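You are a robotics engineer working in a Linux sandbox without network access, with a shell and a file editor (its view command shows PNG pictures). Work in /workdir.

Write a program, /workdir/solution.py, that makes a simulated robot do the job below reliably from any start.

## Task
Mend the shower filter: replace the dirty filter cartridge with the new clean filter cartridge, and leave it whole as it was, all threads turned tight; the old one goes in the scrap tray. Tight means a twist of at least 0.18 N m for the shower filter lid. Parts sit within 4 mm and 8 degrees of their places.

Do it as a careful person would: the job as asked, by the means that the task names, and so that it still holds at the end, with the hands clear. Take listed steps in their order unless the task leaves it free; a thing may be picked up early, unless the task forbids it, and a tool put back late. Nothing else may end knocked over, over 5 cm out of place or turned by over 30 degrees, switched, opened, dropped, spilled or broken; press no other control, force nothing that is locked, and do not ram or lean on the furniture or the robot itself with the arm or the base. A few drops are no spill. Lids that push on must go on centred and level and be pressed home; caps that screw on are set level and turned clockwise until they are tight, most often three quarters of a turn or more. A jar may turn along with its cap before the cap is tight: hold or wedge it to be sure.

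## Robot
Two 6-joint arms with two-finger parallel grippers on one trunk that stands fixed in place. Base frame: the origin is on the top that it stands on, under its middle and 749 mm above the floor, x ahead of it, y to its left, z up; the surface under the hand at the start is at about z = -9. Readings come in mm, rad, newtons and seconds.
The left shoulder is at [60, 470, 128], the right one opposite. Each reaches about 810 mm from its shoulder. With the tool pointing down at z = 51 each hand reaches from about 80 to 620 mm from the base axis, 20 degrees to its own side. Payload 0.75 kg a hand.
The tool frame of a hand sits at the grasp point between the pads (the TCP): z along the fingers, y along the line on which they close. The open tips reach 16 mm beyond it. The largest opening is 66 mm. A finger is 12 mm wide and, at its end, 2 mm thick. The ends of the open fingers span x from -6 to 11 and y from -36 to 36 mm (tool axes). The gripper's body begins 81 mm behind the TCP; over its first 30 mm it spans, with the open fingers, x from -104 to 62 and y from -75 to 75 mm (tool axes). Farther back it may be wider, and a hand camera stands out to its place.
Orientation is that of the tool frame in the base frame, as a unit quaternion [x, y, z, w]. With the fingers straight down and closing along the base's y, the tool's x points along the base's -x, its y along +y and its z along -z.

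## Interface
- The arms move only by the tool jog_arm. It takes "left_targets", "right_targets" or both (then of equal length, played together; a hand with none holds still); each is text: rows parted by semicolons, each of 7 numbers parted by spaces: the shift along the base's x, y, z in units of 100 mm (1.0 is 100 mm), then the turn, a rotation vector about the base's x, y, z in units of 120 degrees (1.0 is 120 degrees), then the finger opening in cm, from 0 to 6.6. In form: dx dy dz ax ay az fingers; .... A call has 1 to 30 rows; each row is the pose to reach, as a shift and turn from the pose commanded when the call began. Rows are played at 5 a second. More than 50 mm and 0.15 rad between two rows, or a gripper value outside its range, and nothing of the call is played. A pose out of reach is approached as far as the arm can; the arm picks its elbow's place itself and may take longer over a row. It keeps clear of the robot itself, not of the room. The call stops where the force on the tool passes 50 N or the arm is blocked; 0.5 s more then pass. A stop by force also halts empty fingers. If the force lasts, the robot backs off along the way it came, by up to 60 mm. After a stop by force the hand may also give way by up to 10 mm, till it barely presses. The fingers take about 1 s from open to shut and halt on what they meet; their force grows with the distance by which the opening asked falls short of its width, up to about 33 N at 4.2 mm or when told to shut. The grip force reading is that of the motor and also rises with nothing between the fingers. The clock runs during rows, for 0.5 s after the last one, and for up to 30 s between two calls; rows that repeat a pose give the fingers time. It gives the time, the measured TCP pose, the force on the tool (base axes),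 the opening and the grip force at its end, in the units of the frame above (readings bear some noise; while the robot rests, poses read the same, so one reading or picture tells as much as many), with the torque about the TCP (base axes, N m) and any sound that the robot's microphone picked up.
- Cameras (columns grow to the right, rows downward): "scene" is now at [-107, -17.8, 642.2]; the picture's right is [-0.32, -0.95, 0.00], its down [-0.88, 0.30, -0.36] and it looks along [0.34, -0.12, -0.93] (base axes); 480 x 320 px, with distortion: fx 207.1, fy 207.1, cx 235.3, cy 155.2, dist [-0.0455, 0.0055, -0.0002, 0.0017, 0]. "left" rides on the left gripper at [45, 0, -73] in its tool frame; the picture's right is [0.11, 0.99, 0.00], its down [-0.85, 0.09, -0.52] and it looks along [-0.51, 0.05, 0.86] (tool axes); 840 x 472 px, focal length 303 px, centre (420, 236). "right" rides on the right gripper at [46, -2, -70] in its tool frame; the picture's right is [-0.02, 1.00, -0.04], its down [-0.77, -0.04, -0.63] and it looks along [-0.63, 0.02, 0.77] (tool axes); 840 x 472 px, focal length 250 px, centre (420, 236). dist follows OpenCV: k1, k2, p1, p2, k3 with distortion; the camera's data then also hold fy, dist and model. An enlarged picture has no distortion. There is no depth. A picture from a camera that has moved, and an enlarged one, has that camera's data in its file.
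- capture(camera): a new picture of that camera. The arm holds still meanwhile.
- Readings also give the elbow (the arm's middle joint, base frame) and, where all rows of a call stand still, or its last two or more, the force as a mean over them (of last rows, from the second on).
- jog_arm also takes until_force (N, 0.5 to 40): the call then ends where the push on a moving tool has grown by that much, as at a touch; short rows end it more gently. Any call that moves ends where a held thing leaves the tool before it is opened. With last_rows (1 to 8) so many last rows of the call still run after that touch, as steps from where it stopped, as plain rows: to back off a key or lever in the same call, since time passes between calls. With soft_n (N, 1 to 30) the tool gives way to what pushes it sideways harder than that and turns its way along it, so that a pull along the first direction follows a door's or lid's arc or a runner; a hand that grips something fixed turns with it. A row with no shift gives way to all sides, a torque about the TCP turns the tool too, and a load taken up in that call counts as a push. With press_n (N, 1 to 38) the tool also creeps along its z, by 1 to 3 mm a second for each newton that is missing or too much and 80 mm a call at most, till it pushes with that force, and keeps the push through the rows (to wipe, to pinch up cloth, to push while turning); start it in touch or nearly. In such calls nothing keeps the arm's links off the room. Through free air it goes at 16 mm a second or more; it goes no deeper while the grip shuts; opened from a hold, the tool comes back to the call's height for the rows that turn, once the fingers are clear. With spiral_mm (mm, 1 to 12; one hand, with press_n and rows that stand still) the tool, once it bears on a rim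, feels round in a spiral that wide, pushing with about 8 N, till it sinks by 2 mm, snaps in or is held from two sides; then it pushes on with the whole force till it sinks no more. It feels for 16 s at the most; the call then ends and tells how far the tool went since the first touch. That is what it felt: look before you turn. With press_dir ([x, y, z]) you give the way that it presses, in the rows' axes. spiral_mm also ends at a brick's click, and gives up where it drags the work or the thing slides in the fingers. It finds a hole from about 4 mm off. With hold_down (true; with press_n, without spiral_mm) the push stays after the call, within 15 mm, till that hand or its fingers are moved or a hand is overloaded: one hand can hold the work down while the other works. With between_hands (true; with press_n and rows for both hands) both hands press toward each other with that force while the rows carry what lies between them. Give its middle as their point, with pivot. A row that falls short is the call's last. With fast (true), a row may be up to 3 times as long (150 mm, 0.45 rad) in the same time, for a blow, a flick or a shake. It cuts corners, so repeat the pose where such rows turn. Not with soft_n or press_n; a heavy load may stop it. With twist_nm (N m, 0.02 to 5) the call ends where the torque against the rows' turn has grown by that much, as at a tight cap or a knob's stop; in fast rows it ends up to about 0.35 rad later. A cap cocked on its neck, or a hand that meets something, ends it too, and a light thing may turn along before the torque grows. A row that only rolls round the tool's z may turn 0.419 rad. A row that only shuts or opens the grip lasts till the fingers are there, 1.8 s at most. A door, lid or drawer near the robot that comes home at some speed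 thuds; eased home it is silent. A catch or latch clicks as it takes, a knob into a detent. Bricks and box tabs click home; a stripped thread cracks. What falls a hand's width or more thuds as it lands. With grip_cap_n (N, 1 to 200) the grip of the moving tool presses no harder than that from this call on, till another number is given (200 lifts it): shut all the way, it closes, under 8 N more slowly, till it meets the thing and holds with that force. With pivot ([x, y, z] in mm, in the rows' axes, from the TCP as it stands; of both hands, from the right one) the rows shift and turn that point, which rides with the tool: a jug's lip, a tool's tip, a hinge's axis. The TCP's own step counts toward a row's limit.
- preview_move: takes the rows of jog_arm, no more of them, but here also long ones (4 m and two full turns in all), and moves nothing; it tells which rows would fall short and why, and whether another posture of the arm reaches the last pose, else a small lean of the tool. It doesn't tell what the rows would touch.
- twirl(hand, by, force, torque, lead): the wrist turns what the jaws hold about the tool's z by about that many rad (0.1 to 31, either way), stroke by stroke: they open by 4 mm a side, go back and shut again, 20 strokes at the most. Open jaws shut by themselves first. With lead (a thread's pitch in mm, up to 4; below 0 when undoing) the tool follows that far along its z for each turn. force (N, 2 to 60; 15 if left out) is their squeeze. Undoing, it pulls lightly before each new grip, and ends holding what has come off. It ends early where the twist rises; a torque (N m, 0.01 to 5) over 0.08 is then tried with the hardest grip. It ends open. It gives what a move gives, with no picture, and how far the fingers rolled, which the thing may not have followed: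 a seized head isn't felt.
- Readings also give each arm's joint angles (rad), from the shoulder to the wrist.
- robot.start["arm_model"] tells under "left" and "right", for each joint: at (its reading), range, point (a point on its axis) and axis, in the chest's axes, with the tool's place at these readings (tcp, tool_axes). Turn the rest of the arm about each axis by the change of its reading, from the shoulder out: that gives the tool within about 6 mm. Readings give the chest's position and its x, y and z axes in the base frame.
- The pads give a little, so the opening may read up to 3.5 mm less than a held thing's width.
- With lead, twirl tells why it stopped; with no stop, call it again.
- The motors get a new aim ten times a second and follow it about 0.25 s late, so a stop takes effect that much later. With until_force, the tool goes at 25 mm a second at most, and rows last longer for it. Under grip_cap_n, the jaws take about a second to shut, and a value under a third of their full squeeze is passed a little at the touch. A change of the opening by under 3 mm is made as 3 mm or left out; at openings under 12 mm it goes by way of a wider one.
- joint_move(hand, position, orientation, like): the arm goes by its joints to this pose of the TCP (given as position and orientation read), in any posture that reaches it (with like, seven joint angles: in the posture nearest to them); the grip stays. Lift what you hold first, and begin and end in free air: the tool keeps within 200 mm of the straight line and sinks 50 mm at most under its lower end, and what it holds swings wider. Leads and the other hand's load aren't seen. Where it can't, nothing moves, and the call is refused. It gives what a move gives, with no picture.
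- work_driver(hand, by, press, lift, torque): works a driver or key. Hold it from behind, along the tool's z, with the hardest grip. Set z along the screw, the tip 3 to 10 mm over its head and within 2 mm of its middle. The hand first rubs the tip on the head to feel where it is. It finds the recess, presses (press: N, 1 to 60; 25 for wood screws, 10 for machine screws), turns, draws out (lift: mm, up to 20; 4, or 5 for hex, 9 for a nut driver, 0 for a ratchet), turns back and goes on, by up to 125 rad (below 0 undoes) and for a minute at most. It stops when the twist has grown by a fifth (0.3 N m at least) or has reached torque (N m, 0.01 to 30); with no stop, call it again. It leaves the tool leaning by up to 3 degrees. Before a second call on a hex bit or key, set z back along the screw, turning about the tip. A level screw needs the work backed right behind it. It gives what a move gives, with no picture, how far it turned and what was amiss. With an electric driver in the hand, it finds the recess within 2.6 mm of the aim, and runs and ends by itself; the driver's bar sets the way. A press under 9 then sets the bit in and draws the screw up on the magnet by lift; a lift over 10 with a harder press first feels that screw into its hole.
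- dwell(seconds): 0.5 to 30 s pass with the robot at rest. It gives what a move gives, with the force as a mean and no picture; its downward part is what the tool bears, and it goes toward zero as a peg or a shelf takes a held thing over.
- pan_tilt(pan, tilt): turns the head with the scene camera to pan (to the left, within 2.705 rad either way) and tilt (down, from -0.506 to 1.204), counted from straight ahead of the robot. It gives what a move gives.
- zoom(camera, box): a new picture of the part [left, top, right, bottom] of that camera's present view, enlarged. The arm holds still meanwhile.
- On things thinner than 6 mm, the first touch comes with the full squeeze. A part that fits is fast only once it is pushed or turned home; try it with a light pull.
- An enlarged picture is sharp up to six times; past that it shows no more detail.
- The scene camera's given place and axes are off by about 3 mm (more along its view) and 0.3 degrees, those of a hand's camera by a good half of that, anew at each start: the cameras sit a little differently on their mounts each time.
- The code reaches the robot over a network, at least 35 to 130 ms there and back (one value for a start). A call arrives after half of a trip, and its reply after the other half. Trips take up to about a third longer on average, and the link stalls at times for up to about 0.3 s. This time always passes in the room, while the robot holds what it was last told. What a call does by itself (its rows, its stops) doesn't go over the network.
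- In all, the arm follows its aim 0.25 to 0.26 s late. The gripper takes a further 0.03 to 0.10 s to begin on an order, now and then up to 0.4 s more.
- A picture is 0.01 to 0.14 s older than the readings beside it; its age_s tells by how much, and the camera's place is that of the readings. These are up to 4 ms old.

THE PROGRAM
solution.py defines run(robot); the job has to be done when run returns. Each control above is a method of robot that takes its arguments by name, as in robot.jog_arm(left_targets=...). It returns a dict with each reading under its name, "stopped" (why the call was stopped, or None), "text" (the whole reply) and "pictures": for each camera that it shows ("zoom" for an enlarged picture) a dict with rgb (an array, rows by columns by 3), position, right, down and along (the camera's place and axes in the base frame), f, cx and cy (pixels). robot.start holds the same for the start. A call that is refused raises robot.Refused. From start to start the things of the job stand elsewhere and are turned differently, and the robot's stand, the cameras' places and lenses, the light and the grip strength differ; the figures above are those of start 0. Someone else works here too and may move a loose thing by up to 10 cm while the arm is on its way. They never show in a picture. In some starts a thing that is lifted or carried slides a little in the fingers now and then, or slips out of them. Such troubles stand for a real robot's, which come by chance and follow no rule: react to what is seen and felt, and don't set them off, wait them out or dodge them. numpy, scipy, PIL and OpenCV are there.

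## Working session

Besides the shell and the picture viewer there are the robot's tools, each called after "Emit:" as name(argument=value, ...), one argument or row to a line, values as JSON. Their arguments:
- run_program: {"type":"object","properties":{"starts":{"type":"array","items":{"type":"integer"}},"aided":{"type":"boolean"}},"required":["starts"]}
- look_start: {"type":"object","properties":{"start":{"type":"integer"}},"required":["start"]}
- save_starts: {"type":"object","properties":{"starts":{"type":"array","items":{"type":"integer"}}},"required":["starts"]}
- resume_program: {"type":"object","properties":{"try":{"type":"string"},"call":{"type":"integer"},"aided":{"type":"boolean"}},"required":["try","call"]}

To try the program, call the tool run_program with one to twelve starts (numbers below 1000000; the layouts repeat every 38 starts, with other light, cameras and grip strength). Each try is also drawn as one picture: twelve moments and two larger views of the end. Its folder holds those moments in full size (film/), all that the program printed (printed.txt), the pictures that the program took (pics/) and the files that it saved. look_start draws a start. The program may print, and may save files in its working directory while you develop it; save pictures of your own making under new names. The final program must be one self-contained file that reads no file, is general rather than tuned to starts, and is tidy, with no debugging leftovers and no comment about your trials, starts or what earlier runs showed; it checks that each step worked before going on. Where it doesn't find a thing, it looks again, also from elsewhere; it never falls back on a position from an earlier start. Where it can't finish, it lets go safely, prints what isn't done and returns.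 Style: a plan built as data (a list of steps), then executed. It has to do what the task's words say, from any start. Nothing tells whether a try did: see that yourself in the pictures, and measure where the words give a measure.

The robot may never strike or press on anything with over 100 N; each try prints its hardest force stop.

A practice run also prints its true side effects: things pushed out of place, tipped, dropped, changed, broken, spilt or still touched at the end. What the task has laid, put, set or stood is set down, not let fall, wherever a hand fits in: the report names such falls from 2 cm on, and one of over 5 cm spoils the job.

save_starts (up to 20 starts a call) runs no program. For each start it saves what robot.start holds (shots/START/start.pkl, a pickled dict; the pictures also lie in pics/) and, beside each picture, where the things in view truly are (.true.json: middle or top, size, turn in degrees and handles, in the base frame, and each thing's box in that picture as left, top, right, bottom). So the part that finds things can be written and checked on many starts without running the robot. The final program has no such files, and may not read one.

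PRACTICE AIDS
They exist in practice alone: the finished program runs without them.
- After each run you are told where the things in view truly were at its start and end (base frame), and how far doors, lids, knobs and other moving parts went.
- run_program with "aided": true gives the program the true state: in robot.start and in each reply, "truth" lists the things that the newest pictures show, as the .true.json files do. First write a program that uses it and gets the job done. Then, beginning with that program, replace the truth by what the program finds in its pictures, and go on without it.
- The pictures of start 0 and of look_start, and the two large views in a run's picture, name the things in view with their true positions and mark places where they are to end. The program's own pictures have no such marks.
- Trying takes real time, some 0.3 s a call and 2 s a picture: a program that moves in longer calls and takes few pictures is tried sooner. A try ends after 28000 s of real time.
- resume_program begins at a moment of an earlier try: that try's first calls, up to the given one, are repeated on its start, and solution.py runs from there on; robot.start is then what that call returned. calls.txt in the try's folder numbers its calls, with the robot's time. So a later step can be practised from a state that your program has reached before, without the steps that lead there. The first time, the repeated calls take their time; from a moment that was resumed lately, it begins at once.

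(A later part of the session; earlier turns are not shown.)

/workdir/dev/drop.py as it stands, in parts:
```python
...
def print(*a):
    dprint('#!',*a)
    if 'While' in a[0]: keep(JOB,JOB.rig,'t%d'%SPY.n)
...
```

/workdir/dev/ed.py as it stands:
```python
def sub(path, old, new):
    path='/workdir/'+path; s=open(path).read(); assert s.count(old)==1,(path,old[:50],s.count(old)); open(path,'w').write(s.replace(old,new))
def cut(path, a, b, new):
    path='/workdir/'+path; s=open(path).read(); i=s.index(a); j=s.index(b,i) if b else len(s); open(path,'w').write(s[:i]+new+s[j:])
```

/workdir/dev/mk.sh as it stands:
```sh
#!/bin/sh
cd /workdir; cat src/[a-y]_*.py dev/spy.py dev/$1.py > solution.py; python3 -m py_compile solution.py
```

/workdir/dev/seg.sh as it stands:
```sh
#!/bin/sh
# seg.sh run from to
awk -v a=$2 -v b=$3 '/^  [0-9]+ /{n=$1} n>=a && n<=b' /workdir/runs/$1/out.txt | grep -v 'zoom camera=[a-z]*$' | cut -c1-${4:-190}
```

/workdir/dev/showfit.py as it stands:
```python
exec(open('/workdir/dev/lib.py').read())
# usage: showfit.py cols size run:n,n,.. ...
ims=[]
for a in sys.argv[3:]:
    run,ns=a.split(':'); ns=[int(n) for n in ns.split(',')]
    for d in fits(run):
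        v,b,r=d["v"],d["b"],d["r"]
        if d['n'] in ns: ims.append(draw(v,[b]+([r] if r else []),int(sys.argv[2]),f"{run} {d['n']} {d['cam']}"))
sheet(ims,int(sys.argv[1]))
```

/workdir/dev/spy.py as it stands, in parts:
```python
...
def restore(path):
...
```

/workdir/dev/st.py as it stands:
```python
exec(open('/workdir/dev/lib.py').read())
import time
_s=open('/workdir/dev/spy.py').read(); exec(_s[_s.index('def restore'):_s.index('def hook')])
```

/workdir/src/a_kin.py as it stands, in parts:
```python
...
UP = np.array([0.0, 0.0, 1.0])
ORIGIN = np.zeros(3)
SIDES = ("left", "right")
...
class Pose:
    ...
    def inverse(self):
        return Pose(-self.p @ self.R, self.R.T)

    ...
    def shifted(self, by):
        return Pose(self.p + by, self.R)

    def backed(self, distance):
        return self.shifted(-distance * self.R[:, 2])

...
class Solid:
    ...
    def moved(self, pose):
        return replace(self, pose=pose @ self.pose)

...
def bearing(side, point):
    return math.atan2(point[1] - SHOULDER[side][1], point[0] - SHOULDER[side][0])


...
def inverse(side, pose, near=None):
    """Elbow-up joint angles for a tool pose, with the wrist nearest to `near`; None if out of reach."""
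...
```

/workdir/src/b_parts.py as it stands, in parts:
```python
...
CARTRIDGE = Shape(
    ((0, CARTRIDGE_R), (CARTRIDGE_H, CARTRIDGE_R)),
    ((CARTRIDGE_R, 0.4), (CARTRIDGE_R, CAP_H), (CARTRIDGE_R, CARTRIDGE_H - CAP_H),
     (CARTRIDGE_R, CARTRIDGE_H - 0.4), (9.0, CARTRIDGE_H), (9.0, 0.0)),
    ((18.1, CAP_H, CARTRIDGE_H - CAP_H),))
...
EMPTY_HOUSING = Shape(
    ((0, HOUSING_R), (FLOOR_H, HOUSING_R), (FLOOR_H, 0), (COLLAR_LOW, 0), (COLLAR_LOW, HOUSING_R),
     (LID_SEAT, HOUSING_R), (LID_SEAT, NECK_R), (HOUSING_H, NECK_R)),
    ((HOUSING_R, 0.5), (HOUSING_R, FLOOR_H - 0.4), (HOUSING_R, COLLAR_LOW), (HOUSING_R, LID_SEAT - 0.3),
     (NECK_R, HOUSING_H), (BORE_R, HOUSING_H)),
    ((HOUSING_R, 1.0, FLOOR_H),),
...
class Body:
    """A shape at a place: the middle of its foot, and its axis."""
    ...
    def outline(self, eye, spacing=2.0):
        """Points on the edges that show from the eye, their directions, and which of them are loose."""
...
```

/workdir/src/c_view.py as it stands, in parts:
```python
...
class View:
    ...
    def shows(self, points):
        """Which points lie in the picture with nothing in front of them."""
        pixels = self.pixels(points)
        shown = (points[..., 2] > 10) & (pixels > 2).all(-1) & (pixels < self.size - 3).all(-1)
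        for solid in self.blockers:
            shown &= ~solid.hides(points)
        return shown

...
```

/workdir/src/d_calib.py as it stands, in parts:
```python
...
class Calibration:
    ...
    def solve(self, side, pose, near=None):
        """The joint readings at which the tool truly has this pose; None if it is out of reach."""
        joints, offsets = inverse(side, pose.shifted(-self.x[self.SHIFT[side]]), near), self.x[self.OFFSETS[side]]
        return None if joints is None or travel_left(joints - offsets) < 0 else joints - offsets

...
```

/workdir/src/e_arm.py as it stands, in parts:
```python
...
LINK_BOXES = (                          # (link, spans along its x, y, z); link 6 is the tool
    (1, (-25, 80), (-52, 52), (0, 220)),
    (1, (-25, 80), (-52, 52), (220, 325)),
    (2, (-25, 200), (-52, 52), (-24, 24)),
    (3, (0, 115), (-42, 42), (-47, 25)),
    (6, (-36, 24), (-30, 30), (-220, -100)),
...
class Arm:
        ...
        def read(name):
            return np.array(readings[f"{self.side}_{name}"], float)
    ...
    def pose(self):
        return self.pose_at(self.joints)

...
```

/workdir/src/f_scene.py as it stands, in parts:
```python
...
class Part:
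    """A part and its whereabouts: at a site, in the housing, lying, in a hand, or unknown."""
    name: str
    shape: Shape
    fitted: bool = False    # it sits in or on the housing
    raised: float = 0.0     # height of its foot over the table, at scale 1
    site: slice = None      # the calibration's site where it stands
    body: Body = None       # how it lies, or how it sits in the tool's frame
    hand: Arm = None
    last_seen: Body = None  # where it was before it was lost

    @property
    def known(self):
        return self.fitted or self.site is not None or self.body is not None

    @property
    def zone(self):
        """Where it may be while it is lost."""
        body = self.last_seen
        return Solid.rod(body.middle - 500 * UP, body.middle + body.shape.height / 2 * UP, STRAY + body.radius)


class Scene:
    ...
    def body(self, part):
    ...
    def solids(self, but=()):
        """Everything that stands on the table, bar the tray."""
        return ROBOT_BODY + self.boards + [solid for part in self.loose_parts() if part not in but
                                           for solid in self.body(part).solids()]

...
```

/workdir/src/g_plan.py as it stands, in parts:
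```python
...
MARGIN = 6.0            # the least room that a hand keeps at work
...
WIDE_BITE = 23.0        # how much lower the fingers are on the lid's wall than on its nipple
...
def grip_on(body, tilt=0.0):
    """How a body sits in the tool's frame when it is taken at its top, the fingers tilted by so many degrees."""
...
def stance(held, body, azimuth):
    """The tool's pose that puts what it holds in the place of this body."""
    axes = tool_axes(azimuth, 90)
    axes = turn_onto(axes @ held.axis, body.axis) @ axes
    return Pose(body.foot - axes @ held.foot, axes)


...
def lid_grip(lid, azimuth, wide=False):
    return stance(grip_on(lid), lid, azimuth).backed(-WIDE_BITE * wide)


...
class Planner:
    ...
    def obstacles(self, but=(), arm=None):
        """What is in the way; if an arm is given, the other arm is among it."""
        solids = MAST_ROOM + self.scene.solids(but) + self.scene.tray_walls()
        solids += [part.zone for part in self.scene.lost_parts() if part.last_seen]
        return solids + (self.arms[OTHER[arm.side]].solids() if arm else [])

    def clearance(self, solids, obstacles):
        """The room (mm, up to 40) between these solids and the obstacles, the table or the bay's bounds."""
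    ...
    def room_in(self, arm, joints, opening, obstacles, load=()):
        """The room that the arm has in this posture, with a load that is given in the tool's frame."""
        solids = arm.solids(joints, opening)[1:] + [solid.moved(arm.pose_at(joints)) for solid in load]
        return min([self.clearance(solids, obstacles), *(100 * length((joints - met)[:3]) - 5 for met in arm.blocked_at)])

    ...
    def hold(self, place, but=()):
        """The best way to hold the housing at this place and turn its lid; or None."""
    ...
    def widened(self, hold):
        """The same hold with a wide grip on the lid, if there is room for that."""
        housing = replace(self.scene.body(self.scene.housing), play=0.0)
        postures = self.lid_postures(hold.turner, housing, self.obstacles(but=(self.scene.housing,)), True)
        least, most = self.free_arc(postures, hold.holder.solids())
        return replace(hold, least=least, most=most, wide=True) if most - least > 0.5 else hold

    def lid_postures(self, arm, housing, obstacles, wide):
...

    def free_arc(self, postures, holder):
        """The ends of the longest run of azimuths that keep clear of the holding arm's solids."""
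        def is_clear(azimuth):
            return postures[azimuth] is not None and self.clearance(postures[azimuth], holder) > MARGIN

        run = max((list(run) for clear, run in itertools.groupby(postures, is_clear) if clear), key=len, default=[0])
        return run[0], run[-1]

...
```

Emit:
run_program(
  starts=[38,40,41,42,43,44,45,46,47,48,49,50],
  aided=true,
)

```text
start 38: the program ran to its end; ended at 442 s after 350 calls; force stops 0; side effects: none; picture: runs/046_start38/film.png
truly, at the start (base frame, mm): shower filter housing middle [200.0, -145.0, 27.0], turned -102.0 degrees; clean filter cartridge middle [92.0, -26.0, 35.0], turned -13.0 degrees; shower filter lid middle [200.0, -145.0, 87.0], turned -151.0 degrees; dirty filter cartridge middle [200.0, -145.0, 48.0], turned -102.0 degrees; scrap tray top [68.0, -215.0, -5.0], turned 13.0 degrees; leaflet middle [427.0, -119.0, 133.0], turned -60.0 degrees; scrap tray middle [68.0, -215.0, 6.0], turned 13.0 degrees
truly, at the end (base frame, mm): shower filter housing middle [199.0, -152.0, 27.0], turned -102.0 degrees; clean filter cartridge middle [199.0, -152.0, 48.0], turned 87.0 degrees; shower filter lid middle [199.0, -152.0, 86.0], turned 154.0 degrees; dirty filter cartridge middle [68.0, -209.0, 39.0], turned -19.0 degrees; leaflet middle [427.0, -119.0, 133.0], turned -60.0 degrees; scrap tray middle [68.0, -215.0, 6.0], turned 13.0 degrees

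start 40: the program ran to its end; ended at 505 s after 403 calls; force stops 0; side effects: none; picture: runs/046_start40/film.png
truly, at the start (base frame, mm): shower filter housing middle [113.0, 176.0, 33.0], turned 115.0 degrees; clean filter cartridge middle [167.0, 35.0, 42.0], turned 172.0 degrees; shower filter lid middle [113.0, 176.0, 99.0], turned -14.0 degrees; dirty filter cartridge middle [113.0, 176.0, 57.0], turned 115.0 degrees; scrap tray top [50.0, -160.0, -4.0], turned 87.0 degrees
truly, at the end (base frame, mm): shower filter housing middle [116.0, 180.0, 33.0], turned 119.0 degrees; clean filter cartridge middle [117.0, 180.0, 57.0], turned -101.0 degrees; shower filter lid middle [116.0, 180.0, 98.0], turned -87.0 degrees; dirty filter cartridge middle [54.0, -168.0, 46.0], turned 166.0 degrees; scrap tray top [50.0, -160.0, -4.0], turned 87.0 degrees

start 41: the program ran to its end; ended at 512 s after 388 calls; force stops 0; side effects: none; picture: runs/046_start41/film.png
truly, at the start (base frame, mm): shower filter housing middle [257.0, -142.0, 35.0], turned -94.0 degrees; clean filter cartridge middle [167.0, -198.0, 44.0], turned -93.0 degrees; shower filter lid middle [257.0, -142.0, 96.0], turned -94.0 degrees; dirty filter cartridge middle [257.0, -142.0, 57.0], turned -94.0 degrees; scrap tray top [101.0, 179.0, 1.0], turned -88.0 degrees; leaflet middle [524.0, -117.0, 130.0], turned -82.0 degrees
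truly, at the end (base frame, mm): shower filter housing middle [258.0, -151.0, 35.0], turned -93.0 degrees; clean filter cartridge middle [258.0, -151.0, 57.0], turned -100.0 degrees; shower filter lid middle [258.0, -151.0, 96.0], turned -30.0 degrees; dirty filter cartridge middle [109.0, 188.0, 48.0], turned -42.0 degrees; scrap tray top [101.0, 181.0, 1.0], turned -88.0 degrees; leaflet middle [524.0, -117.0, 130.0], turned -82.0 degrees; scrap tray middle [101.0, 181.0, 12.0], turned -88.0 degrees

start 42: the program ran to its end; ended at 459 s after 372 calls; force stops 0; side effects: none; picture: runs/046_start42/film.png
truly, at the start (base frame, mm): shower filter housing middle [94.0, -129.0, 34.0], turned -60.0 degrees; clean filter cartridge middle [200.0, 126.0, 42.0], turned 70.0 degrees; shower filter lid middle [94.0, -129.0, 97.0], turned 1.0 degrees; scrap tray top [22.0, 218.0, -2.0], turned -67.0 degrees; leaflet middle [373.0, 163.0, 131.0], turned -62.0 degrees; scrap tray middle [22.0, 218.0, 9.0], turned -67.0 degrees
truly, at the end (base frame, mm): shower filter housing middle [95.0, -130.0, 34.0], turned -63.0 degrees; clean filter cartridge middle [95.0, -130.0, 57.0], turned 75.0 degrees; shower filter lid middle [95.0, -130.0, 97.0], turned 129.0 degrees; dirty filter cartridge middle [11.0, 217.0, 46.0], turned -179.0 degrees; scrap tray top [21.0, 218.0, -2.0], turned -67.0 degrees; leaflet middle [373.0, 163.0, 131.0], turned -62.0 degrees

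start 43: the program ran to its end; ended at 643 s after 528 calls; force stops 0; side effects: none; picture: runs/046_start43/film.png
truly, at the start (base frame, mm): shower filter housing middle [90.0, 54.0, 29.0], turned -107.0 degrees; clean filter cartridge middle [184.0, -16.0, 37.0], turned -68.0 degrees; shower filter lid middle [90.0, 54.0, 87.0], turned -107.0 degrees; scrap tray top [105.0, 168.0, -3.0], turned 1.0 degrees; leaflet middle [405.0, 94.0, 133.0], turned -89.0 degrees; scrap tray middle [105.0, 168.0, 9.0], turned 1.0 degrees
truly, at the end (base frame, mm): shower filter housing middle [90.0, 52.0, 29.0], turned -105.0 degrees; clean filter cartridge middle [91.0, 52.0, 50.0], turned -122.0 degrees; shower filter lid middle [90.0, 52.0, 87.0], turned -59.0 degrees; dirty filter cartridge middle [107.0, 170.0, 41.0], turned -104.0 degrees; scrap tray top [106.0, 167.0, -3.0], turned 1.0 degrees; leaflet middle [405.0, 94.0, 133.0], turned -89.0 degrees; scrap tray middle [106.0, 167.0, 9.0], turned 1.0 degrees

start 44: the program ran to its end; ended at 468 s after 391 calls; force stops 0; side effects: none; picture: runs/046_start44/film.png
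truly, at the start (base frame, mm): shower filter housing middle [106.0, -87.0, 38.0], turned -133.0 degrees; clean filter cartridge middle [134.0, -290.0, 47.0], turned -90.0 degrees; shower filter lid middle [106.0, -87.0, 104.0], turned -133.0 degrees; scrap tray top [124.0, 207.0, 1.0], turned -87.0 degrees; leaflet middle [458.0, 79.0, 126.0], turned -84.0 degrees
truly, at the end (base frame, mm): shower filter housing middle [108.0, -92.0, 38.0], turned -132.0 degrees; clean filter cartridge middle [109.0, -92.0, 62.0], turned 26.0 degrees; shower filter lid middle [108.0, -92.0, 104.0], turned 36.0 degrees; dirty filter cartridge middle [130.0, 211.0, 52.0], turned 136.0 degrees; scrap tray top [124.0, 207.0, 1.0], turned -87.0 degrees; scrap tray middle [124.0, 207.0, 13.0], turned -87.0 degrees; leaflet middle [458.0, 79.0, 126.0], turned -84.0 degrees

start 45: the program ran to its end; ended at 452 s after 368 calls; force stops 0; side effects: none; picture: runs/046_start45/film.png
truly, at the start (base frame, mm): shower filter housing middle [97.0, -77.0, 32.0], turned -101.0 degrees; clean filter cartridge middle [250.0, 147.0, 40.0], turned 43.0 degrees; shower filter lid middle [97.0, -77.0, 95.0], turned 150.0 degrees; scrap tray top [96.0, 206.0, -3.0], turned 68.0 degrees; leaflet middle [443.0, 212.0, 135.0], turned -87.0 degrees; scrap tray middle [96.0, 206.0, 9.0], turned 68.0 degrees
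truly, at the end (base frame, mm): shower filter housing middle [98.0, -81.0, 32.0], turned -106.0 degrees; clean filter cartridge middle [98.0, -81.0, 54.0], turned 93.0 degrees; shower filter lid middle [98.0, -81.0, 94.0], turned 65.0 degrees; dirty filter cartridge middle [93.0, 206.0, 44.0], turned -173.0 degrees; scrap tray top [96.0, 206.0, -3.0], turned 68.0 degrees; leaflet middle [443.0, 212.0, 135.0], turned -87.0 degrees; scrap tray middle [96.0, 206.0, 9.0], turned 68.0 degrees

start 46: the program ran to its end; ended at 424 s after 342 calls; force stops 0; side effects: none; picture: runs/046_start46/film.png
truly, at the start (base frame, mm): shower filter housing middle [199.0, -115.0, 31.0], turned -141.0 degrees; clean filter cartridge middle [107.0, -126.0, 39.0], turned -108.0 degrees; shower filter lid middle [199.0, -115.0, 90.0], turned 30.0 degrees; dirty filter cartridge middle [199.0, -115.0, 52.0], turned -141.0 degrees; scrap tray top [48.0, 158.0, -2.0], turned -90.0 degrees; leaflet middle [422.0, -151.0, 122.0], turned -87.0 degrees; scrap tray middle [48.0, 158.0, 10.0], turned -90.0 degrees
truly, at the end (base frame, mm): shower filter housing middle [195.0, -121.0, 31.0], turned -140.0 degrees; clean filter cartridge middle [195.0, -122.0, 52.0], turned -121.0 degrees; shower filter lid middle [195.0, -121.0, 89.0], turned 113.0 degrees; dirty filter cartridge middle [56.0, 147.0, 43.0], turned -94.0 degrees; scrap tray top [48.0, 158.0, -2.0], turned -90.0 degrees; leaflet middle [422.0, -151.0, 122.0], turned -87.0 degrees

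start 47: the program ran to its end; ended at 495 s after 421 calls; force stops 0; side effects: none; picture: runs/046_start47/film.png
truly, at the start (base frame, mm): shower filter housing middle [111.0, 0.0, 37.0], turned 105.0 degrees; clean filter cartridge middle [201.0, 188.0, 45.0], turned -126.0 degrees; shower filter lid middle [111.0, 0.0, 98.0], turned 105.0 degrees; scrap tray top [158.0, -169.0, 3.0], turned -161.0 degrees; scrap tray middle [158.0, -169.0, 14.0], turned -161.0 degrees
truly, at the end (base frame, mm): shower filter housing middle [112.0, -8.0, 37.0], turned 102.0 degrees; clean filter cartridge middle [112.0, -9.0, 59.0], turned -113.0 degrees; shower filter lid middle [112.0, -8.0, 98.0], turned -89.0 degrees; dirty filter cartridge middle [155.0, -172.0, 49.0], turned 92.0 degrees; scrap tray top [158.0, -169.0, 3.0], turned -161.0 degrees; scrap tray middle [158.0, -169.0, 14.0], turned -161.0 degrees

start 48: the program ran to its end; ended at 410 s after 334 calls; force stops 0; side effects: none; picture: runs/046_start48/film.png
truly, at the start (base frame, mm): shower filter housing middle [211.0, -149.0, 32.0], turned -53.0 degrees; clean filter cartridge middle [107.0, -132.0, 40.0], turned -49.0 degrees; shower filter lid middle [211.0, -149.0, 92.0], turned -53.0 degrees; dirty filter cartridge middle [211.0, -149.0, 54.0], turned -53.0 degrees; scrap tray top [141.0, 72.0, -3.0], turned -74.0 degrees; leaflet middle [452.0, -67.0, 125.0], turned -93.0 degrees
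truly, at the end (base frame, mm): shower filter housing middle [208.0, -156.0, 32.0], turned -53.0 degrees; clean filter cartridge middle [208.0, -156.0, 54.0], turned -68.0 degrees; shower filter lid middle [208.0, -156.0, 92.0], turned -111.0 degrees; dirty filter cartridge middle [142.0, 72.0, 44.0], turned -35.0 degrees; scrap tray top [141.0, 72.0, -3.0], turned -74.0 degrees; leaflet middle [452.0, -67.0, 125.0], turned -93.0 degrees

start 49: the program ran to its end; ended at 404 s after 318 calls; force stops 0; side effects: none; picture: runs/046_start49/film.png
truly, at the start (base frame, mm): shower filter housing middle [162.0, 78.0, 36.0], turned 176.0 degrees; clean filter cartridge middle [181.0, -47.0, 44.0], turned -13.0 degrees; shower filter lid middle [162.0, 78.0, 100.0], turned -27.0 degrees; dirty filter cartridge middle [162.0, 78.0, 58.0], turned 176.0 degrees; scrap tray top [212.0, -170.0, 0.0], turned 106.0 degrees; scrap tray middle [212.0, -170.0, 11.0], turned 106.0 degrees
truly, at the end (base frame, mm): shower filter housing middle [164.0, 84.0, 36.0], turned 176.0 degrees; clean filter cartridge middle [164.0, 84.0, 58.0], turned -11.0 degrees; shower filter lid middle [164.0, 84.0, 99.0], turned -39.0 degrees; dirty filter cartridge middle [216.0, -171.0, 48.0], turned 122.0 degrees; scrap tray top [212.0, -170.0, 0.0], turned 106.0 degrees; scrap tray middle [212.0, -170.0, 11.0], turned 106.0 degrees

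start 50: the program ran to its end; ended at 465 s after 357 calls; force stops 0; side effects: none; picture: runs/046_start50/film.png
truly, at the start (base frame, mm): shower filter housing middle [132.0, 137.0, 32.0], turned 74.0 degrees; clean filter cartridge middle [238.0, 145.0, 41.0], turned -79.0 degrees; shower filter lid middle [132.0, 137.0, 96.0], turned 74.0 degrees; scrap tray top [189.0, -146.0, -4.0], turned 88.0 degrees; scrap tray middle [189.0, -146.0, 6.0], turned 88.0 degrees
truly, at the end (base frame, mm): shower filter housing middle [132.0, 143.0, 32.0], turned 75.0 degrees; clean filter cartridge middle [133.0, 143.0, 55.0], turned -87.0 degrees; shower filter lid middle [132.0, 143.0, 96.0], turned 93.0 degrees; dirty filter cartridge middle [196.0, -127.0, 45.0], turned 79.0 degrees; scrap tray top [189.0, -146.0, -4.0], turned 88.0 degrees; scrap tray middle [189.0, -146.0, 6.0], turned 88.0 degrees
```

```bash
cd /workdir && python3 dev/rep.py 046 | uniq -f1 | cut -c1-200
```

```text
046_start38 cleR0 l5.4 pl-0.6 dirR0 cleR0 lidR0 T0.43 pl-1.1 DONE 350 t 440.9 cpu 75
046_start40 cleL0 r5.4 STUCK pl-0.5 dirL30 cleL0 lidL0 T0.38 pl-1.2 DONE 403 t 504.5 cpu 72
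046_start41 l5.4 STUCK STUCK pl-0.6 dirR30 cleR0 lidR0 nosee258 MOVED 
   !263 something has been moved. lidR0 T0.36 pl-1.2 DONE 388 t 511.0 cpu 78
046_start42 l5.4 STUCK pl0.2 dirL30 cleR15 lidR0 T0.33 pl-1.6 DONE 372 t 458.4 cpu 67
046_start43 filL0 r3.9 STUCK STUCK STUCK STUCK STUCK pl-0.5 dirL0 cleR0 lidL0 T0.21 T0.22 pl-0.8 filR0 DONE 528 t 642.1 cpu 88
046_start44 l3.3 STUCK pl-0.3 dirL15 cleR30 lidR0 T0.47 pl-0.9 DONE 391 t 467.5 cpu 65
046_start45 l3.0 pl0.4 dirL15 cleL0 lidR0 T0.26 W0.44 pl-0.9 DONE 368 t 450.8 cpu 65
046_start46 l5.4 STUCK pl-0.8 dirR15 cleR0 lidR0 T0.45 pl-1.0 DONE 342 t 423.3 cpu 67
046_start47 l3.6 STUCK STUCK STUCK pl-0.9 dirR0 cleL0 lidR0 T0.21 W0.43 pl-0.8 DONE 421 t 493.9 cpu 64
046_start48 l5.4 STUCK pl-0.5 dirR0 cleR0 lidR0 T0.48 pl-0.9 DONE 334 t 409.1 cpu 67
046_start49 r5.4 pl-0.6 dirR15 cleL0 lidL0 T0.49 pl-1.1 DONE 318 t 402.8 cpu 64
046_start50 r5.4 STUCK pl-0.9 dirL15 cleL0 lidL0 T0.39 pl-1.1 DONE 357 t 464.3 cpu 70
```

```bash
cd /workdir && grep -n "resists" runs/046_start43/out.txt | sed 's/\[.*\(.\{100\}\)$/\1/'; grep -o 'play [-0-9.]*$\|comes_off.*\|## .*' runs/046_start43/out.txt | tr '\n' ' '; echo; n=$(grep '##  tighten' runs/046_start43/out.txt | awk '{print $3}'); dev/seg.sh 046_start43 $((n+50)) $((n+140)) 220 | grep 'w1[0-9]\.' | sed 's/jog_ L n[0-9]* d([^)]*)//; s/> ([^)]*)//; s/w1.*| lid [0-9,-]*//; s/w1.*//; s/  */ /g; s/q[-0-9.]* //' | tr '\n' ';'
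```

```text
587:# resists 0.21 wide False idle 0.11 3, 1, 0, 2, 4, 7, 2, 3, 3, 2, 6, 2, 2, 2, 1, 16, 17, 14, 13, 15, 19, 14, 21, 28, 23, 19, 17, 14, 21]
605:# resists 0.22 wide False idle 0.11 [16, 21, 29, 22, 16, 13, 18, 20]
##  survey 0 0.0 ##  calibrate 16 3.7 ##  take_lid_off 72 93.4 play -1.0 comes_off False play -0.7 comes_off False play -0.6 play -0.6 play 0.3 play 1.5 comes_off False play 2.9 comes_off False play 3.7 comes_off False play 4.6 comes_off True ##  scrap_dirty_cartridge 263 323.7 ##  fit_clean_cartridge 296 366.9 ##  put_lid_on 329 405.1 ##  tighten_lid 368 457.2 play 4.4 play 3.1 play 2.1 play 0.9 play -0.1 play -0.8 play -1.0 play -0.9 ##  put_filter_back 492 601.0 ##  inspect 523 637.8 
 422 r0 F(-1 -2 1) T-0.03 y-65 t1; 423 r1 F(2 -6 8) T-0.08 y-65 t1; 424 r45 F(-0 -1 3) T0.14 y-108 t1; 425 r45 F(1 2 1) T0.14 y-153 t2; 426 r45 F(1 2 1) T0.18 y162 t2; 427 r45 F(-1 3 0) T0.14 y118 t2; 428 r45 F(-1 1 2) T0.14 y73 t2; 429 r2 F(0 10 -6) T-0.18 y72 t2; 437 r0 F(-1 5 -0) T0.05 y73 t2; 438 r1 F(-0 12 0) T0.00 y73 t1; 439 r45 F(-1 8 -1) T0.14 y29 t1; 440 r45 F(-1 10 -4) T0.13 y-16 t2; 441 r45 F(-0 2 -0) T0.28 y-31 t2; 442 r45 F(-2 7 -0) T0.29 ; 443 r45 F(-1 2 0) T0.26 y-31 t1; 444 r1 F(-0 9 -6) T-0.18 ; 450 r0 F(2 -12 1) T-0.03 ; 451 r1 F(2 1 2) T-0.13 ; 452 r45 F(1 -4 4) T0.25 ; 453 r45 F(0 2 1) T0.27 y-45 t2; 454 r45 F(-0 2 2) T0.31 y-59 t2; 455 r2 F(0 4 0) T-0.17 ; 461 r0 F(1 -4 2) T-0.01 y-59 t2; 462 r4 F(-1 3 1) T0.25 ; 463 r4 F(-0 -3 3) T0.32 y-59 t2; 464 r4 F(-2 -1 2) T0.39 ; 465 r4 F(-2 5 -0) T0.34 ; 466 r4 F(1 -10 6) T0.31 ; 467 r4 F(-0 4 1) T0.28 ; 468 r4 F(-0 5 -0) T0.25 y-59 t2; 469 r4 F(0 -2 2) T0.32 ; 470 r1 F(1 4 -4) T0.02 ; 477 r0 F(-1 2 0) T0.11 y-59 t1; 478 r4 F(-1 3 1) T0.27 ; 479 r4 F(-2 3 -1) T0.33 ; 480 r4 F(-0 1 1) T0.40 ; 481 r4 F(-2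 9 -1) T0.34 ; 482 r4 F(-1 6 -0) T0.27 ; 483 r4 F(-1 10 0) T0.24 ; 484 r4 F(-1 10 0) T0.30 ; 485 r4 F(-1 6 0) T0.32 ; 508 jog_ R n3 d(0.0 0.0 0.0) r0 F(-1 3 3) T-0.02 y-59 t0;
```

```bash
cd /workdir && cat > dev/wide.py <<'EOF'
exec(open('/workdir/dev/st.py').read())
import re
for d in sorted(glob.glob('runs/04[2-9]*')):
    try: m=re.findall(r'##  tighten_lid (\d+)',open(d+'/out.txt').read())
    except: continue
    if not m: continue
    J=restore(f'{d}/s{m[0]}.pkl'); S=J.scene; P=J.planner; h=J.hold
    for p in S.parts: p.__dict__.setdefault('last_seen',None)
    w=P.widened(h)
    print(d[9:].replace('start',''),'%.1f'%((w.most-w.least)*w.wide),end=' | ')
    if not w.wide or w.most-w.least<1:
        H=replace(S.body(S.housing),play=0.); ob=P.obstacles(but=(S.housing,)); o=[]
        for az in bearing(h.turner.side,H.foot)+np.linspace(-2.7,2.7,19):
            q=h.turner.solve(lid_grip(H,az,True))
            o.append('-' if q is None else '%d/%d'%(P.room_in(h.turner,q,66,ob),P.clearance(h.turner.solids(q,66)[1:],h.holder.solids())))
        print('\n  ',round(J.calibration.scale,2),*o)
EOF
python3 dev/wide.py
```

```text
18 1.5 | 28 1.5 | 29 1.2 | 30 1.2 | 31 1.2 | 32 1.5 | 33 1.5 | 35 0.9 | 
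   1.01 -2/10 8/12 -11/11 -33/11 -31/13 -16/7 11/0 -1/0 -2/1 0/0 -2/3 4/16 15/16 17/16 16/16 16/13 16/2 5/0 -2/2
36 1.2 | 37 1.2 | 1 1.2 | 3 1.2 | 34 1.2 | 5 1.2 | 2 1.2 | 4 1.2 | 6 1.2 | 38 1.2 | 40 1.5 | 41 1.2 | 42 1.2 | 43 0.0 | 
   0.92 16/8 2/8 -20/11 -18/4 -13/-5 18/-5 9/-5 6/-6 8/3 6/10 11/6 23/5 33/5 31/9 31/-5 27/-6 13/-4 6/-5 7/-2
44 1.2 | 45 1.5 | 46 1.5 | 47 1.2 | 48 1.2 | 49 1.2 | 50 1.5 | 
```

```bash
cd /workdir && cat > /tmp/e6.py <<'EOF'
import sys; sys.path.insert(0,'dev')
from ed import *
sub('src/g_plan.py','''backed(-WIDE_BITE * wide)''','''backed(-WIDE_BITE * min(lid.scale, 1) * wide)''')
sub('src/g_plan.py','''        least, most = self.free_arc(postures, hold.holder.solids())
        return replace(hold, least=least, most=most, wide=True) if most - least > 0.5 else hold
''','''        for margin in (MARGIN, MARGIN / 2, 0):
            least, most = self.free_arc(postures, hold.holder.solids(), margin)
            if most - least > 0.5:
                return replace(hold, least=least, most=most, wide=True)
        return hold
''')
sub('src/g_plan.py','''def free_arc(self, postures, holder):''','''def free_arc(self, postures, holder, margin=MARGIN):''')
sub('src/g_plan.py','''self.clearance(postures[azimuth], holder) > MARGIN''','''self.clearance(postures[azimuth], holder) > margin''')
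EOF
python3 /tmp/e6.py; dev/mk.sh full; python3 dev/wide.py | grep -o '43 [0-9.]*'
```

```text
43 1.2
```

Emit:
run_program(
  starts=[43,51,52,53,54,55,56,57,58,59,60,61],
  aided=true,
)

```text
start 43: the program ran to its end; ended at 691 s after 568 calls; force stops 0; side effects: none; picture: runs/047_start43/film.png
truly, at the start (base frame, mm): shower filter housing middle [90.0, 54.0, 29.0], turned -107.0 degrees; clean filter cartridge middle [184.0, -16.0, 37.0], turned -68.0 degrees; shower filter lid middle [90.0, 54.0, 87.0], turned -107.0 degrees; scrap tray top [105.0, 168.0, -3.0], turned 1.0 degrees; leaflet middle [405.0, 94.0, 133.0], turned -89.0 degrees; scrap tray middle [105.0, 168.0, 9.0], turned 1.0 degrees
truly, at the end (base frame, mm): shower filter housing middle [90.0, 52.0, 29.0], turned -105.0 degrees; clean filter cartridge middle [90.0, 52.0, 50.0], turned -116.0 degrees; shower filter lid middle [90.0, 52.0, 87.0], turned 115.0 degrees; dirty filter cartridge middle [106.0, 168.0, 41.0], turned -104.0 degrees; scrap tray top [105.0, 168.0, -3.0], turned 1.0 degrees; leaflet middle [405.0, 94.0, 133.0], turned -89.0 degrees; scrap tray middle [105.0, 168.0, 9.0], turned 1.0 degrees

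start 51: the program ran to its end; ended at 465 s after 366 calls; force stops 0; side effects: none; picture: runs/047_start51/film.png
truly, at the start (base frame, mm): shower filter housing middle [212.0, -108.0, 37.0], turned -97.0 degrees; clean filter cartridge middle [163.0, -201.0, 46.0], turned -118.0 degrees; shower filter lid middle [212.0, -108.0, 104.0], turned -97.0 degrees; dirty filter cartridge middle [212.0, -108.0, 61.0], turned -97.0 degrees; scrap tray top [97.0, 134.0, -1.0], turned -91.0 degrees
truly, at the end (base frame, mm): shower filter housing middle [208.0, -115.0, 37.0], turned -96.0 degrees; clean filter cartridge middle [208.0, -115.0, 61.0], turned -121.0 degrees; shower filter lid middle [208.0, -115.0, 104.0], turned 158.0 degrees; dirty filter cartridge middle [94.0, 141.0, 50.0], turned -76.0 degrees; scrap tray top [97.0, 134.0, -1.0], turned -91.0 degrees

start 52: the program ran to its end; ended at 413 s after 338 calls; force stops 0; side effects: none; picture: runs/047_start52/film.png
truly, at the start (base frame, mm): shower filter housing middle [109.0, 112.0, 37.0], turned 113.0 degrees; clean filter cartridge middle [115.0, 254.0, 45.0], turned 7.0 degrees; shower filter lid middle [109.0, 112.0, 101.0], turned 59.0 degrees; scrap tray top [217.0, -151.0, 2.0], turned 110.0 degrees; scrap tray middle [217.0, -151.0, 12.0], turned 110.0 degrees
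truly, at the end (base frame, mm): shower filter housing middle [115.0, 117.0, 37.0], turned 112.0 degrees; clean filter cartridge middle [115.0, 117.0, 59.0], turned -114.0 degrees; shower filter lid middle [115.0, 117.0, 99.0], turned 1.0 degrees; dirty filter cartridge middle [217.0, -149.0, 49.0], turned 86.0 degrees; scrap tray top [217.0, -151.0, 2.0], turned 110.0 degrees; scrap tray middle [217.0, -151.0, 12.0], turned 110.0 degrees

start 53: the program ran to its end; ended at 584 s after 466 calls; force stops 0; side effects: none; picture: runs/047_start53/film.png
truly, at the start (base frame, mm): shower filter housing middle [189.0, 134.0, 40.0], turned -20.0 degrees; clean filter cartridge middle [175.0, -201.0, 49.0], turned -113.0 degrees; shower filter lid middle [189.0, 134.0, 107.0], turned -20.0 degrees; dirty filter cartridge middle [189.0, 134.0, 64.0], turned -20.0 degrees; scrap tray top [96.0, 239.0, 2.0], turned -84.0 degrees; scrap tray middle [96.0, 239.0, 14.0], turned -84.0 degrees; leaflet middle [443.0, 133.0, 121.0], turned -84.0 degrees
truly, at the end (base frame, mm): shower filter housing middle [183.0, 138.0, 40.0], turned -24.0 degrees; clean filter cartridge middle [183.0, 138.0, 64.0], turned -64.0 degrees; shower filter lid middle [183.0, 138.0, 107.0], turned 89.0 degrees; dirty filter cartridge middle [92.0, 231.0, 53.0], turned 110.0 degrees; leaflet middle [443.0, 133.0, 121.0], turned -84.0 degrees; scrap tray middle [96.0, 239.0, 14.0], turned -84.0 degrees

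start 54: the program ran to its end; ended at 441 s after 359 calls; force stops 0; side effects: none; picture: runs/047_start54/film.png
truly, at the start (base frame, mm): shower filter housing middle [157.0, -68.0, 39.0], turned -55.0 degrees; clean filter cartridge middle [68.0, -184.0, 48.0], turned 63.0 degrees; shower filter lid middle [157.0, -68.0, 104.0], turned -84.0 degrees; dirty filter cartridge middle [157.0, -68.0, 62.0], turned -55.0 degrees; scrap tray top [95.0, 175.0, 3.0], turned -99.0 degrees; leaflet middle [342.0, -44.0, 134.0], turned -91.0 degrees; scrap tray middle [95.0, 175.0, 14.0], turned -99.0 degrees
truly, at the end (base frame, mm): shower filter housing middle [153.0, -70.0, 39.0], turned -53.0 degrees; clean filter cartridge middle [153.0, -70.0, 62.0], turned 52.0 degrees; shower filter lid middle [153.0, -70.0, 102.0], turned 69.0 degrees; dirty filter cartridge middle [95.0, 173.0, 52.0], turned -137.0 degrees; scrap tray top [95.0, 174.0, 3.0], turned -99.0 degrees; scrap tray middle [95.0, 174.0, 14.0], turned -99.0 degrees; leaflet middle [342.0, -44.0, 134.0], turned -91.0 degrees

start 55: the program ran to its end; ended at 464 s after 386 calls; force stops 0; side effects: none; picture: runs/047_start55/film.png
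truly, at the start (base frame, mm): shower filter housing middle [164.0, 42.0, 35.0], turned 59.0 degrees; clean filter cartridge middle [23.0, 136.0, 43.0], turned -86.0 degrees; shower filter lid middle [164.0, 42.0, 94.0], turned -125.0 degrees; scrap tray top [113.0, -204.0, 2.0], turned 88.0 degrees; scrap tray middle [113.0, -204.0, 12.0], turned 88.0 degrees
truly, at the end (base frame, mm): shower filter housing middle [161.0, 38.0, 35.0], turned 58.0 degrees; clean filter cartridge middle [161.0, 38.0, 56.0], turned -95.0 degrees; shower filter lid middle [161.0, 38.0, 93.0], turned 154.0 degrees; dirty filter cartridge middle [123.0, -191.0, 47.0], turned 57.0 degrees; scrap tray top [113.0, -204.0, 2.0], turned 88.0 degrees; scrap tray middle [113.0, -204.0, 12.0], turned 88.0 degrees

start 56: the program ran to its end; ended at 561 s after 456 calls; force stops 0; side effects: none; picture: runs/047_start56/film.png
truly, at the start (base frame, mm): shower filter housing middle [8.0, 162.0, 31.0], turned 135.0 degrees; clean filter cartridge middle [0.0, 321.0, 40.0], turned -19.0 degrees; shower filter lid middle [8.0, 162.0, 95.0], turned -176.0 degrees; scrap tray top [135.0, -98.0, -3.0], turned 105.0 degrees
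truly, at the end (base frame, mm): shower filter housing middle [7.0, 164.0, 31.0], turned 142.0 degrees; clean filter cartridge middle [7.0, 164.0, 54.0], turned 99.0 degrees; shower filter lid middle [7.0, 164.0, 93.0], turned 175.0 degrees; dirty filter cartridge middle [151.0, -79.0, 44.0], turned 156.0 degrees; scrap tray top [135.0, -98.0, -3.0], turned 105.0 degrees

start 57: the program ran to its end; ended at 445 s after 374 calls; force stops 0; side effects: none; picture: runs/047_start57/film.png
truly, at the start (base frame, mm): shower filter housing middle [9.0, 100.0, 36.0], turned 115.0 degrees; clean filter cartridge middle [260.0, 86.0, 44.0], turned -143.0 degrees; shower filter lid middle [9.0, 100.0, 97.0], turned -44.0 degrees; scrap tray top [133.0, -102.0, 2.0], turned 90.0 degrees
truly, at the end (base frame, mm): shower filter housing middle [9.0, 99.0, 36.0], turned 116.0 degrees; clean filter cartridge middle [9.0, 99.0, 57.0], turned -170.0 degrees; shower filter lid middle [9.0, 99.0, 96.0], turned -33.0 degrees; dirty filter cartridge middle [144.0, -88.0, 48.0], turned 62.0 degrees; scrap tray top [133.0, -102.0, 2.0], turned 90.0 degrees

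start 58: the program ran to its end; ended at 437 s after 344 calls; force stops 0; side effects: none; picture: runs/047_start58/film.png
truly, at the start (base frame, mm): shower filter housing middle [112.0, 130.0, 36.0], turned 100.0 degrees; clean filter cartridge middle [86.0, 222.0, 45.0], turned 82.0 degrees; shower filter lid middle [112.0, 130.0, 99.0], turned -86.0 degrees; scrap tray top [66.0, -168.0, 2.0], turned 103.0 degrees
truly, at the end (base frame, mm): shower filter housing middle [114.0, 136.0, 36.0], turned 102.0 degrees; clean filter cartridge middle [114.0, 136.0, 58.0], turned -15.0 degrees; shower filter lid middle [114.0, 136.0, 98.0], turned 142.0 degrees; dirty filter cartridge middle [68.0, -177.0, 49.0], turned 39.0 degrees; scrap tray top [66.0, -168.0, 2.0], turned 103.0 degrees

start 59: the program ran to its end; ended at 448 s after 365 calls; force stops 0; side effects: none; picture: runs/047_start59/film.png
truly, at the start (base frame, mm): shower filter housing middle [209.0, 3.0, 38.0], turned 78.0 degrees; clean filter cartridge middle [84.0, 59.0, 47.0], turned 177.0 degrees; shower filter lid middle [209.0, 3.0, 105.0], turned 78.0 degrees; dirty filter cartridge middle [209.0, 3.0, 63.0], turned 78.0 degrees; scrap tray top [30.0, -251.0, 0.0], turned 90.0 degrees; scrap tray middle [30.0, -251.0, 11.0], turned 90.0 degrees
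truly, at the end (base frame, mm): shower filter housing middle [216.0, 5.0, 38.0], turned 79.0 degrees; clean filter cartridge middle [216.0, 5.0, 63.0], turned -147.0 degrees; shower filter lid middle [216.0, 5.0, 105.0], turned 146.0 degrees; dirty filter cartridge middle [36.0, -232.0, 51.0], turned -33.0 degrees; scrap tray middle [30.0, -251.0, 11.0], turned 90.0 degrees

start 60: the program ran to its end; ended at 465 s after 369 calls; force stops 0; side effects: none; picture: runs/047_start60/film.png
truly, at the start (base frame, mm): shower filter housing middle [121.0, -156.0, 37.0], turned -100.0 degrees; clean filter cartridge middle [171.0, -300.0, 45.0], turned 57.0 degrees; shower filter lid middle [121.0, -156.0, 97.0], turned -15.0 degrees; scrap tray top [130.0, 196.0, 3.0], turned -89.0 degrees; leaflet middle [419.0, -70.0, 139.0], turned -92.0 degrees
truly, at the end (base frame, mm): shower filter housing middle [120.0, -155.0, 37.0], turned -96.0 degrees; clean filter cartridge middle [119.0, -155.0, 58.0], turned 125.0 degrees; shower filter lid middle [120.0, -155.0, 96.0], turned 130.0 degrees; dirty filter cartridge middle [134.0, 190.0, 49.0], turned -31.0 degrees; scrap tray top [130.0, 196.0, 3.0], turned -89.0 degrees; scrap tray middle [130.0, 196.0, 15.0], turned -89.0 degrees; leaflet middle [419.0, -70.0, 139.0], turned -92.0 degrees

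start 61: the program ran to its end; ended at 439 s after 362 calls; force stops 0; side effects: none; picture: runs/047_start61/film.png
truly, at the start (base frame, mm): shower filter housing middle [287.0, 54.0, 31.0], turned 51.0 degrees; clean filter cartridge middle [189.0, 47.0, 40.0], turned -105.0 degrees; shower filter lid middle [287.0, 54.0, 96.0], turned -180.0 degrees; dirty filter cartridge middle [287.0, 54.0, 54.0], turned 51.0 degrees; scrap tray top [144.0, -163.0, -6.0], turned 78.0 degrees; scrap tray middle [144.0, -163.0, 5.0], turned 78.0 degrees
truly, at the end (base frame, mm): shower filter housing middle [287.0, 60.0, 31.0], turned 51.0 degrees; clean filter cartridge middle [287.0, 59.0, 54.0], turned -93.0 degrees; shower filter lid middle [287.0, 60.0, 96.0], turned -99.0 degrees; dirty filter cartridge middle [137.0, -147.0, 44.0], turned 30.0 degrees; scrap tray top [144.0, -163.0, -6.0], turned 78.0 degrees; scrap tray middle [144.0, -163.0, 5.0], turned 78.0 degrees
```

```bash
cd /workdir && python3 dev/rep.py 047 | uniq -f1 | cut -c1-200
```

```text
047_start43 filL0 r3.9 STUCK STUCK STUCK STUCK STUCK STUCK STUCK pl-0.5 dirL0 cleR0 lidL0 T0.20 W0.37 pl-0.9 filR0 DONE 568 t 690.4 cpu 88
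047_start51 l5.4 STUCK STUCK pl-0.6 dirR15 cleR0 lidR0 T0.37 pl-0.7 DONE 366 t 464.2 cpu 68
047_start52 r5.4 pl-0.7 dirR15 cleL15 lidL0 T0.50 pl-1.2 DONE 338 t 412.1 cpu 64
047_start53 r5.4 STUCK STUCK 
   X154 {'stopped in row 9 (left hand)': 'the held thing left the tool; the commanded pose is now the measur 
   !154 the left arm was held up: stopped in row 9 (left hand): the held thing left the tool; the commanded pose is no 
   !155 the lid has left the fingers. pl-0.4 dirL15 cleR30 nosee274 
   !274 the filter is not where it was. cleL0 lidL0 T0.27 W0.44 pl-0.8 DONE 466 t 583.3 cpu 86
047_start54 l5.4 pl-0.9 dirL15 cleR0 lidR0 T0.28 W0.58 pl-1.4 DONE 359 t 439.7 cpu 68
047_start55 l5.4 pl-0.5 dirR0 cleL0 lidR0 T0.22 W0.39 pl-0.8 DONE 386 t 463.4 cpu 69
047_start56 filL0 
   !90 there is no room to hold the filter. r5.4 pl-0.4 dirL0 cleL30 nosee235 
   !235 the filter is not where it was. cleL0 lidL0 T0.49 pl-1.1 filL0 DONE 456 t 559.9 cpu 92
047_start57 filL0 r5.4 pl0.1 dirL0 cleL0 lidL0 T0.46 pl-1.0 
   !338 no arm can move the filter. filL0 DONE 374 t 444.4 cpu 79
047_start58 r5.4 pl-0.7 dirL30 cleL15 lidL0 T0.42 pl-1.2 DONE 344 t 435.6 cpu 66
047_start59 r5.4 STUCK pl-0.5 dirR15 cleL0 lidL0 T0.46 pl-1.9 DONE 365 t 447.6 cpu 64
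047_start60 l5.4 STUCK pl-0.6 dirR30 cleR30 lidR0 T0.28 W0.49 pl-1.5 DONE 369 t 464.1 cpu 74
047_start61 r5.4 STUCK pl-1.1 dirL15 cleL0 lidL0 T0.64 pl-1.7 DONE 362 t 438.2 cpu 74
```

```bash
cd /workdir && dev/seg.sh 047_start53 270 275 150; dev/seg.sh 047_start56 232 236 150; grep -o 'play [-0-9.]*$\|comes_off.*' runs/047_start43/out.txt | head -22 | sed 's/comes_off//; s/play//' | tr '\n' ' '; rm -f dev/v.png; python3 dev/showfit.py 2 400 047_start53:274 047_start56:235; python3 -c "
import cv2; im=cv2.imread('dev/v.png'); print(im.shape); import numpy as np; cv2.imwrite('dev/v.png',np.hstack([im[:400,:400],im[-400:,:400] if im[-400:,400:].sum()==0 else im[-400:,400:]]))"
```

```text
  270 join hand=right position=[174.7  88.1 211.3] | clean 177,82,155 y-37 t1
  271 join hand=right position=[181.7 138.9 204. ] | clean 185,134,146 y-37 t1
 grip clean cartridge q0.62 top[-3.2  0.3 -8.3] ax[-27.7   0. ] err [-0.5  5.6  1.8]
 review ok
 sight right filter False q0.29 pl0.0~1.5 su[] err [0.  4.2 0.4]
#! While trying to seat the clean cartridge in the housing: the filter is not where it was.
  275 jog_ R n2 d(3.2 -2.7 1.8) r0 > (185.1 134.8 189.9) q0.01 F(-4 -14 -5) T-0.05 w35.7 | clean 185,133,147 y-37 t1
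  232 join hand=left position=[ 11.7 200.4 191.9] | clean 7,188,131 y52 t0
 grip clean cartridge q0.73 top[-1.1  0.2 -3. ] ax[-28.7   0.4] err [-1.6 -3.3  0.9]
 review ok
 sight left filter False none su[] err [-2.6 -4.6  1.4]
#! While trying to seat the clean cartridge in the housing: the filter is not where it was.
  236 jog_ L n2 d(-0.7 -1.5 0.6) r1 > (11.1 201.0 186.2) q-1.78 F(-1 -1 -2) T0.06 w34.2
 -1.2  False  -0.6  False  -1.0  -0.8  False  -0.3  -0.1  False  0.1  0.8  1.7  2.7  False  3.3  False  4.7  False  5.9  True  4.5 (800, 800, 3)
```

View /workdir/dev/v.png

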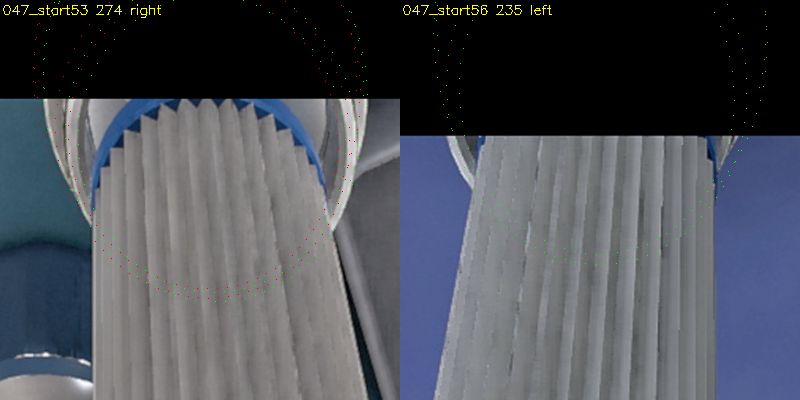

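```bash
cd /workdir && cat > /tmp/q.py <<'EOF'
exec(open('/workdir/dev/st.py').read())
J=restore('runs/047_start56/t235.pkl'); S=J.scene
H=Body(EMPTY_HOUSING,ORIGIN,UP,1.05); C=Body(CARTRIDGE,H.top+14*UP,UP,1.05)
for side in SIDES:
  lens=J.rig.lenses[side]; arm=J.arms[side]
  fing=[s.moved(arm.pose.inverse()) for s in arm.solids(None,35)[len(LINK_BOXES):-1]]
  for tilt in (0,15,30,45):
    held=grip_on(C,tilt); over=stance(held,C,0.); o=[]
    for dx,dy in ((0,0),(35,55),(35,-55),(60,55),(60,-55),(90,60),(90,-60)):
        p=over.shifted(np.array([np.sign(over.R[0,0])*dx,dy,0.])); tc=(p@J.rig.mounts[side]).inverse()
        lens.blockers=[s.moved(tc@p) for s in held.solids()+fing]
        o.append(lens.shows(H.moved(tc).outline(ORIGIN)[0]).mean())
    print(side,tilt,np.array(o))
EOF
python3 /tmp/q.py
```

```text
left 0 [0.71 0.5  0.5  0.2  0.21 0.02 0.02]
left 15 [0.37 0.73 0.73 0.53 0.53 0.3  0.31]
left 30 [0.04 0.42 0.61 0.51 0.59 0.6  0.61]
left 45 [0.   0.17 0.25 0.21 0.38 0.49 0.53]
right 0 [0.74 0.57 0.51 0.28 0.24 0.04 0.05]
right 15 [0.82 0.82 0.73 0.59 0.53 0.42 0.35]
right 30 [0.27 0.81 0.67 0.75 0.67 0.73 0.61]
right 45 [0.01 0.51 0.37 0.61 0.52 0.73 0.57]
```

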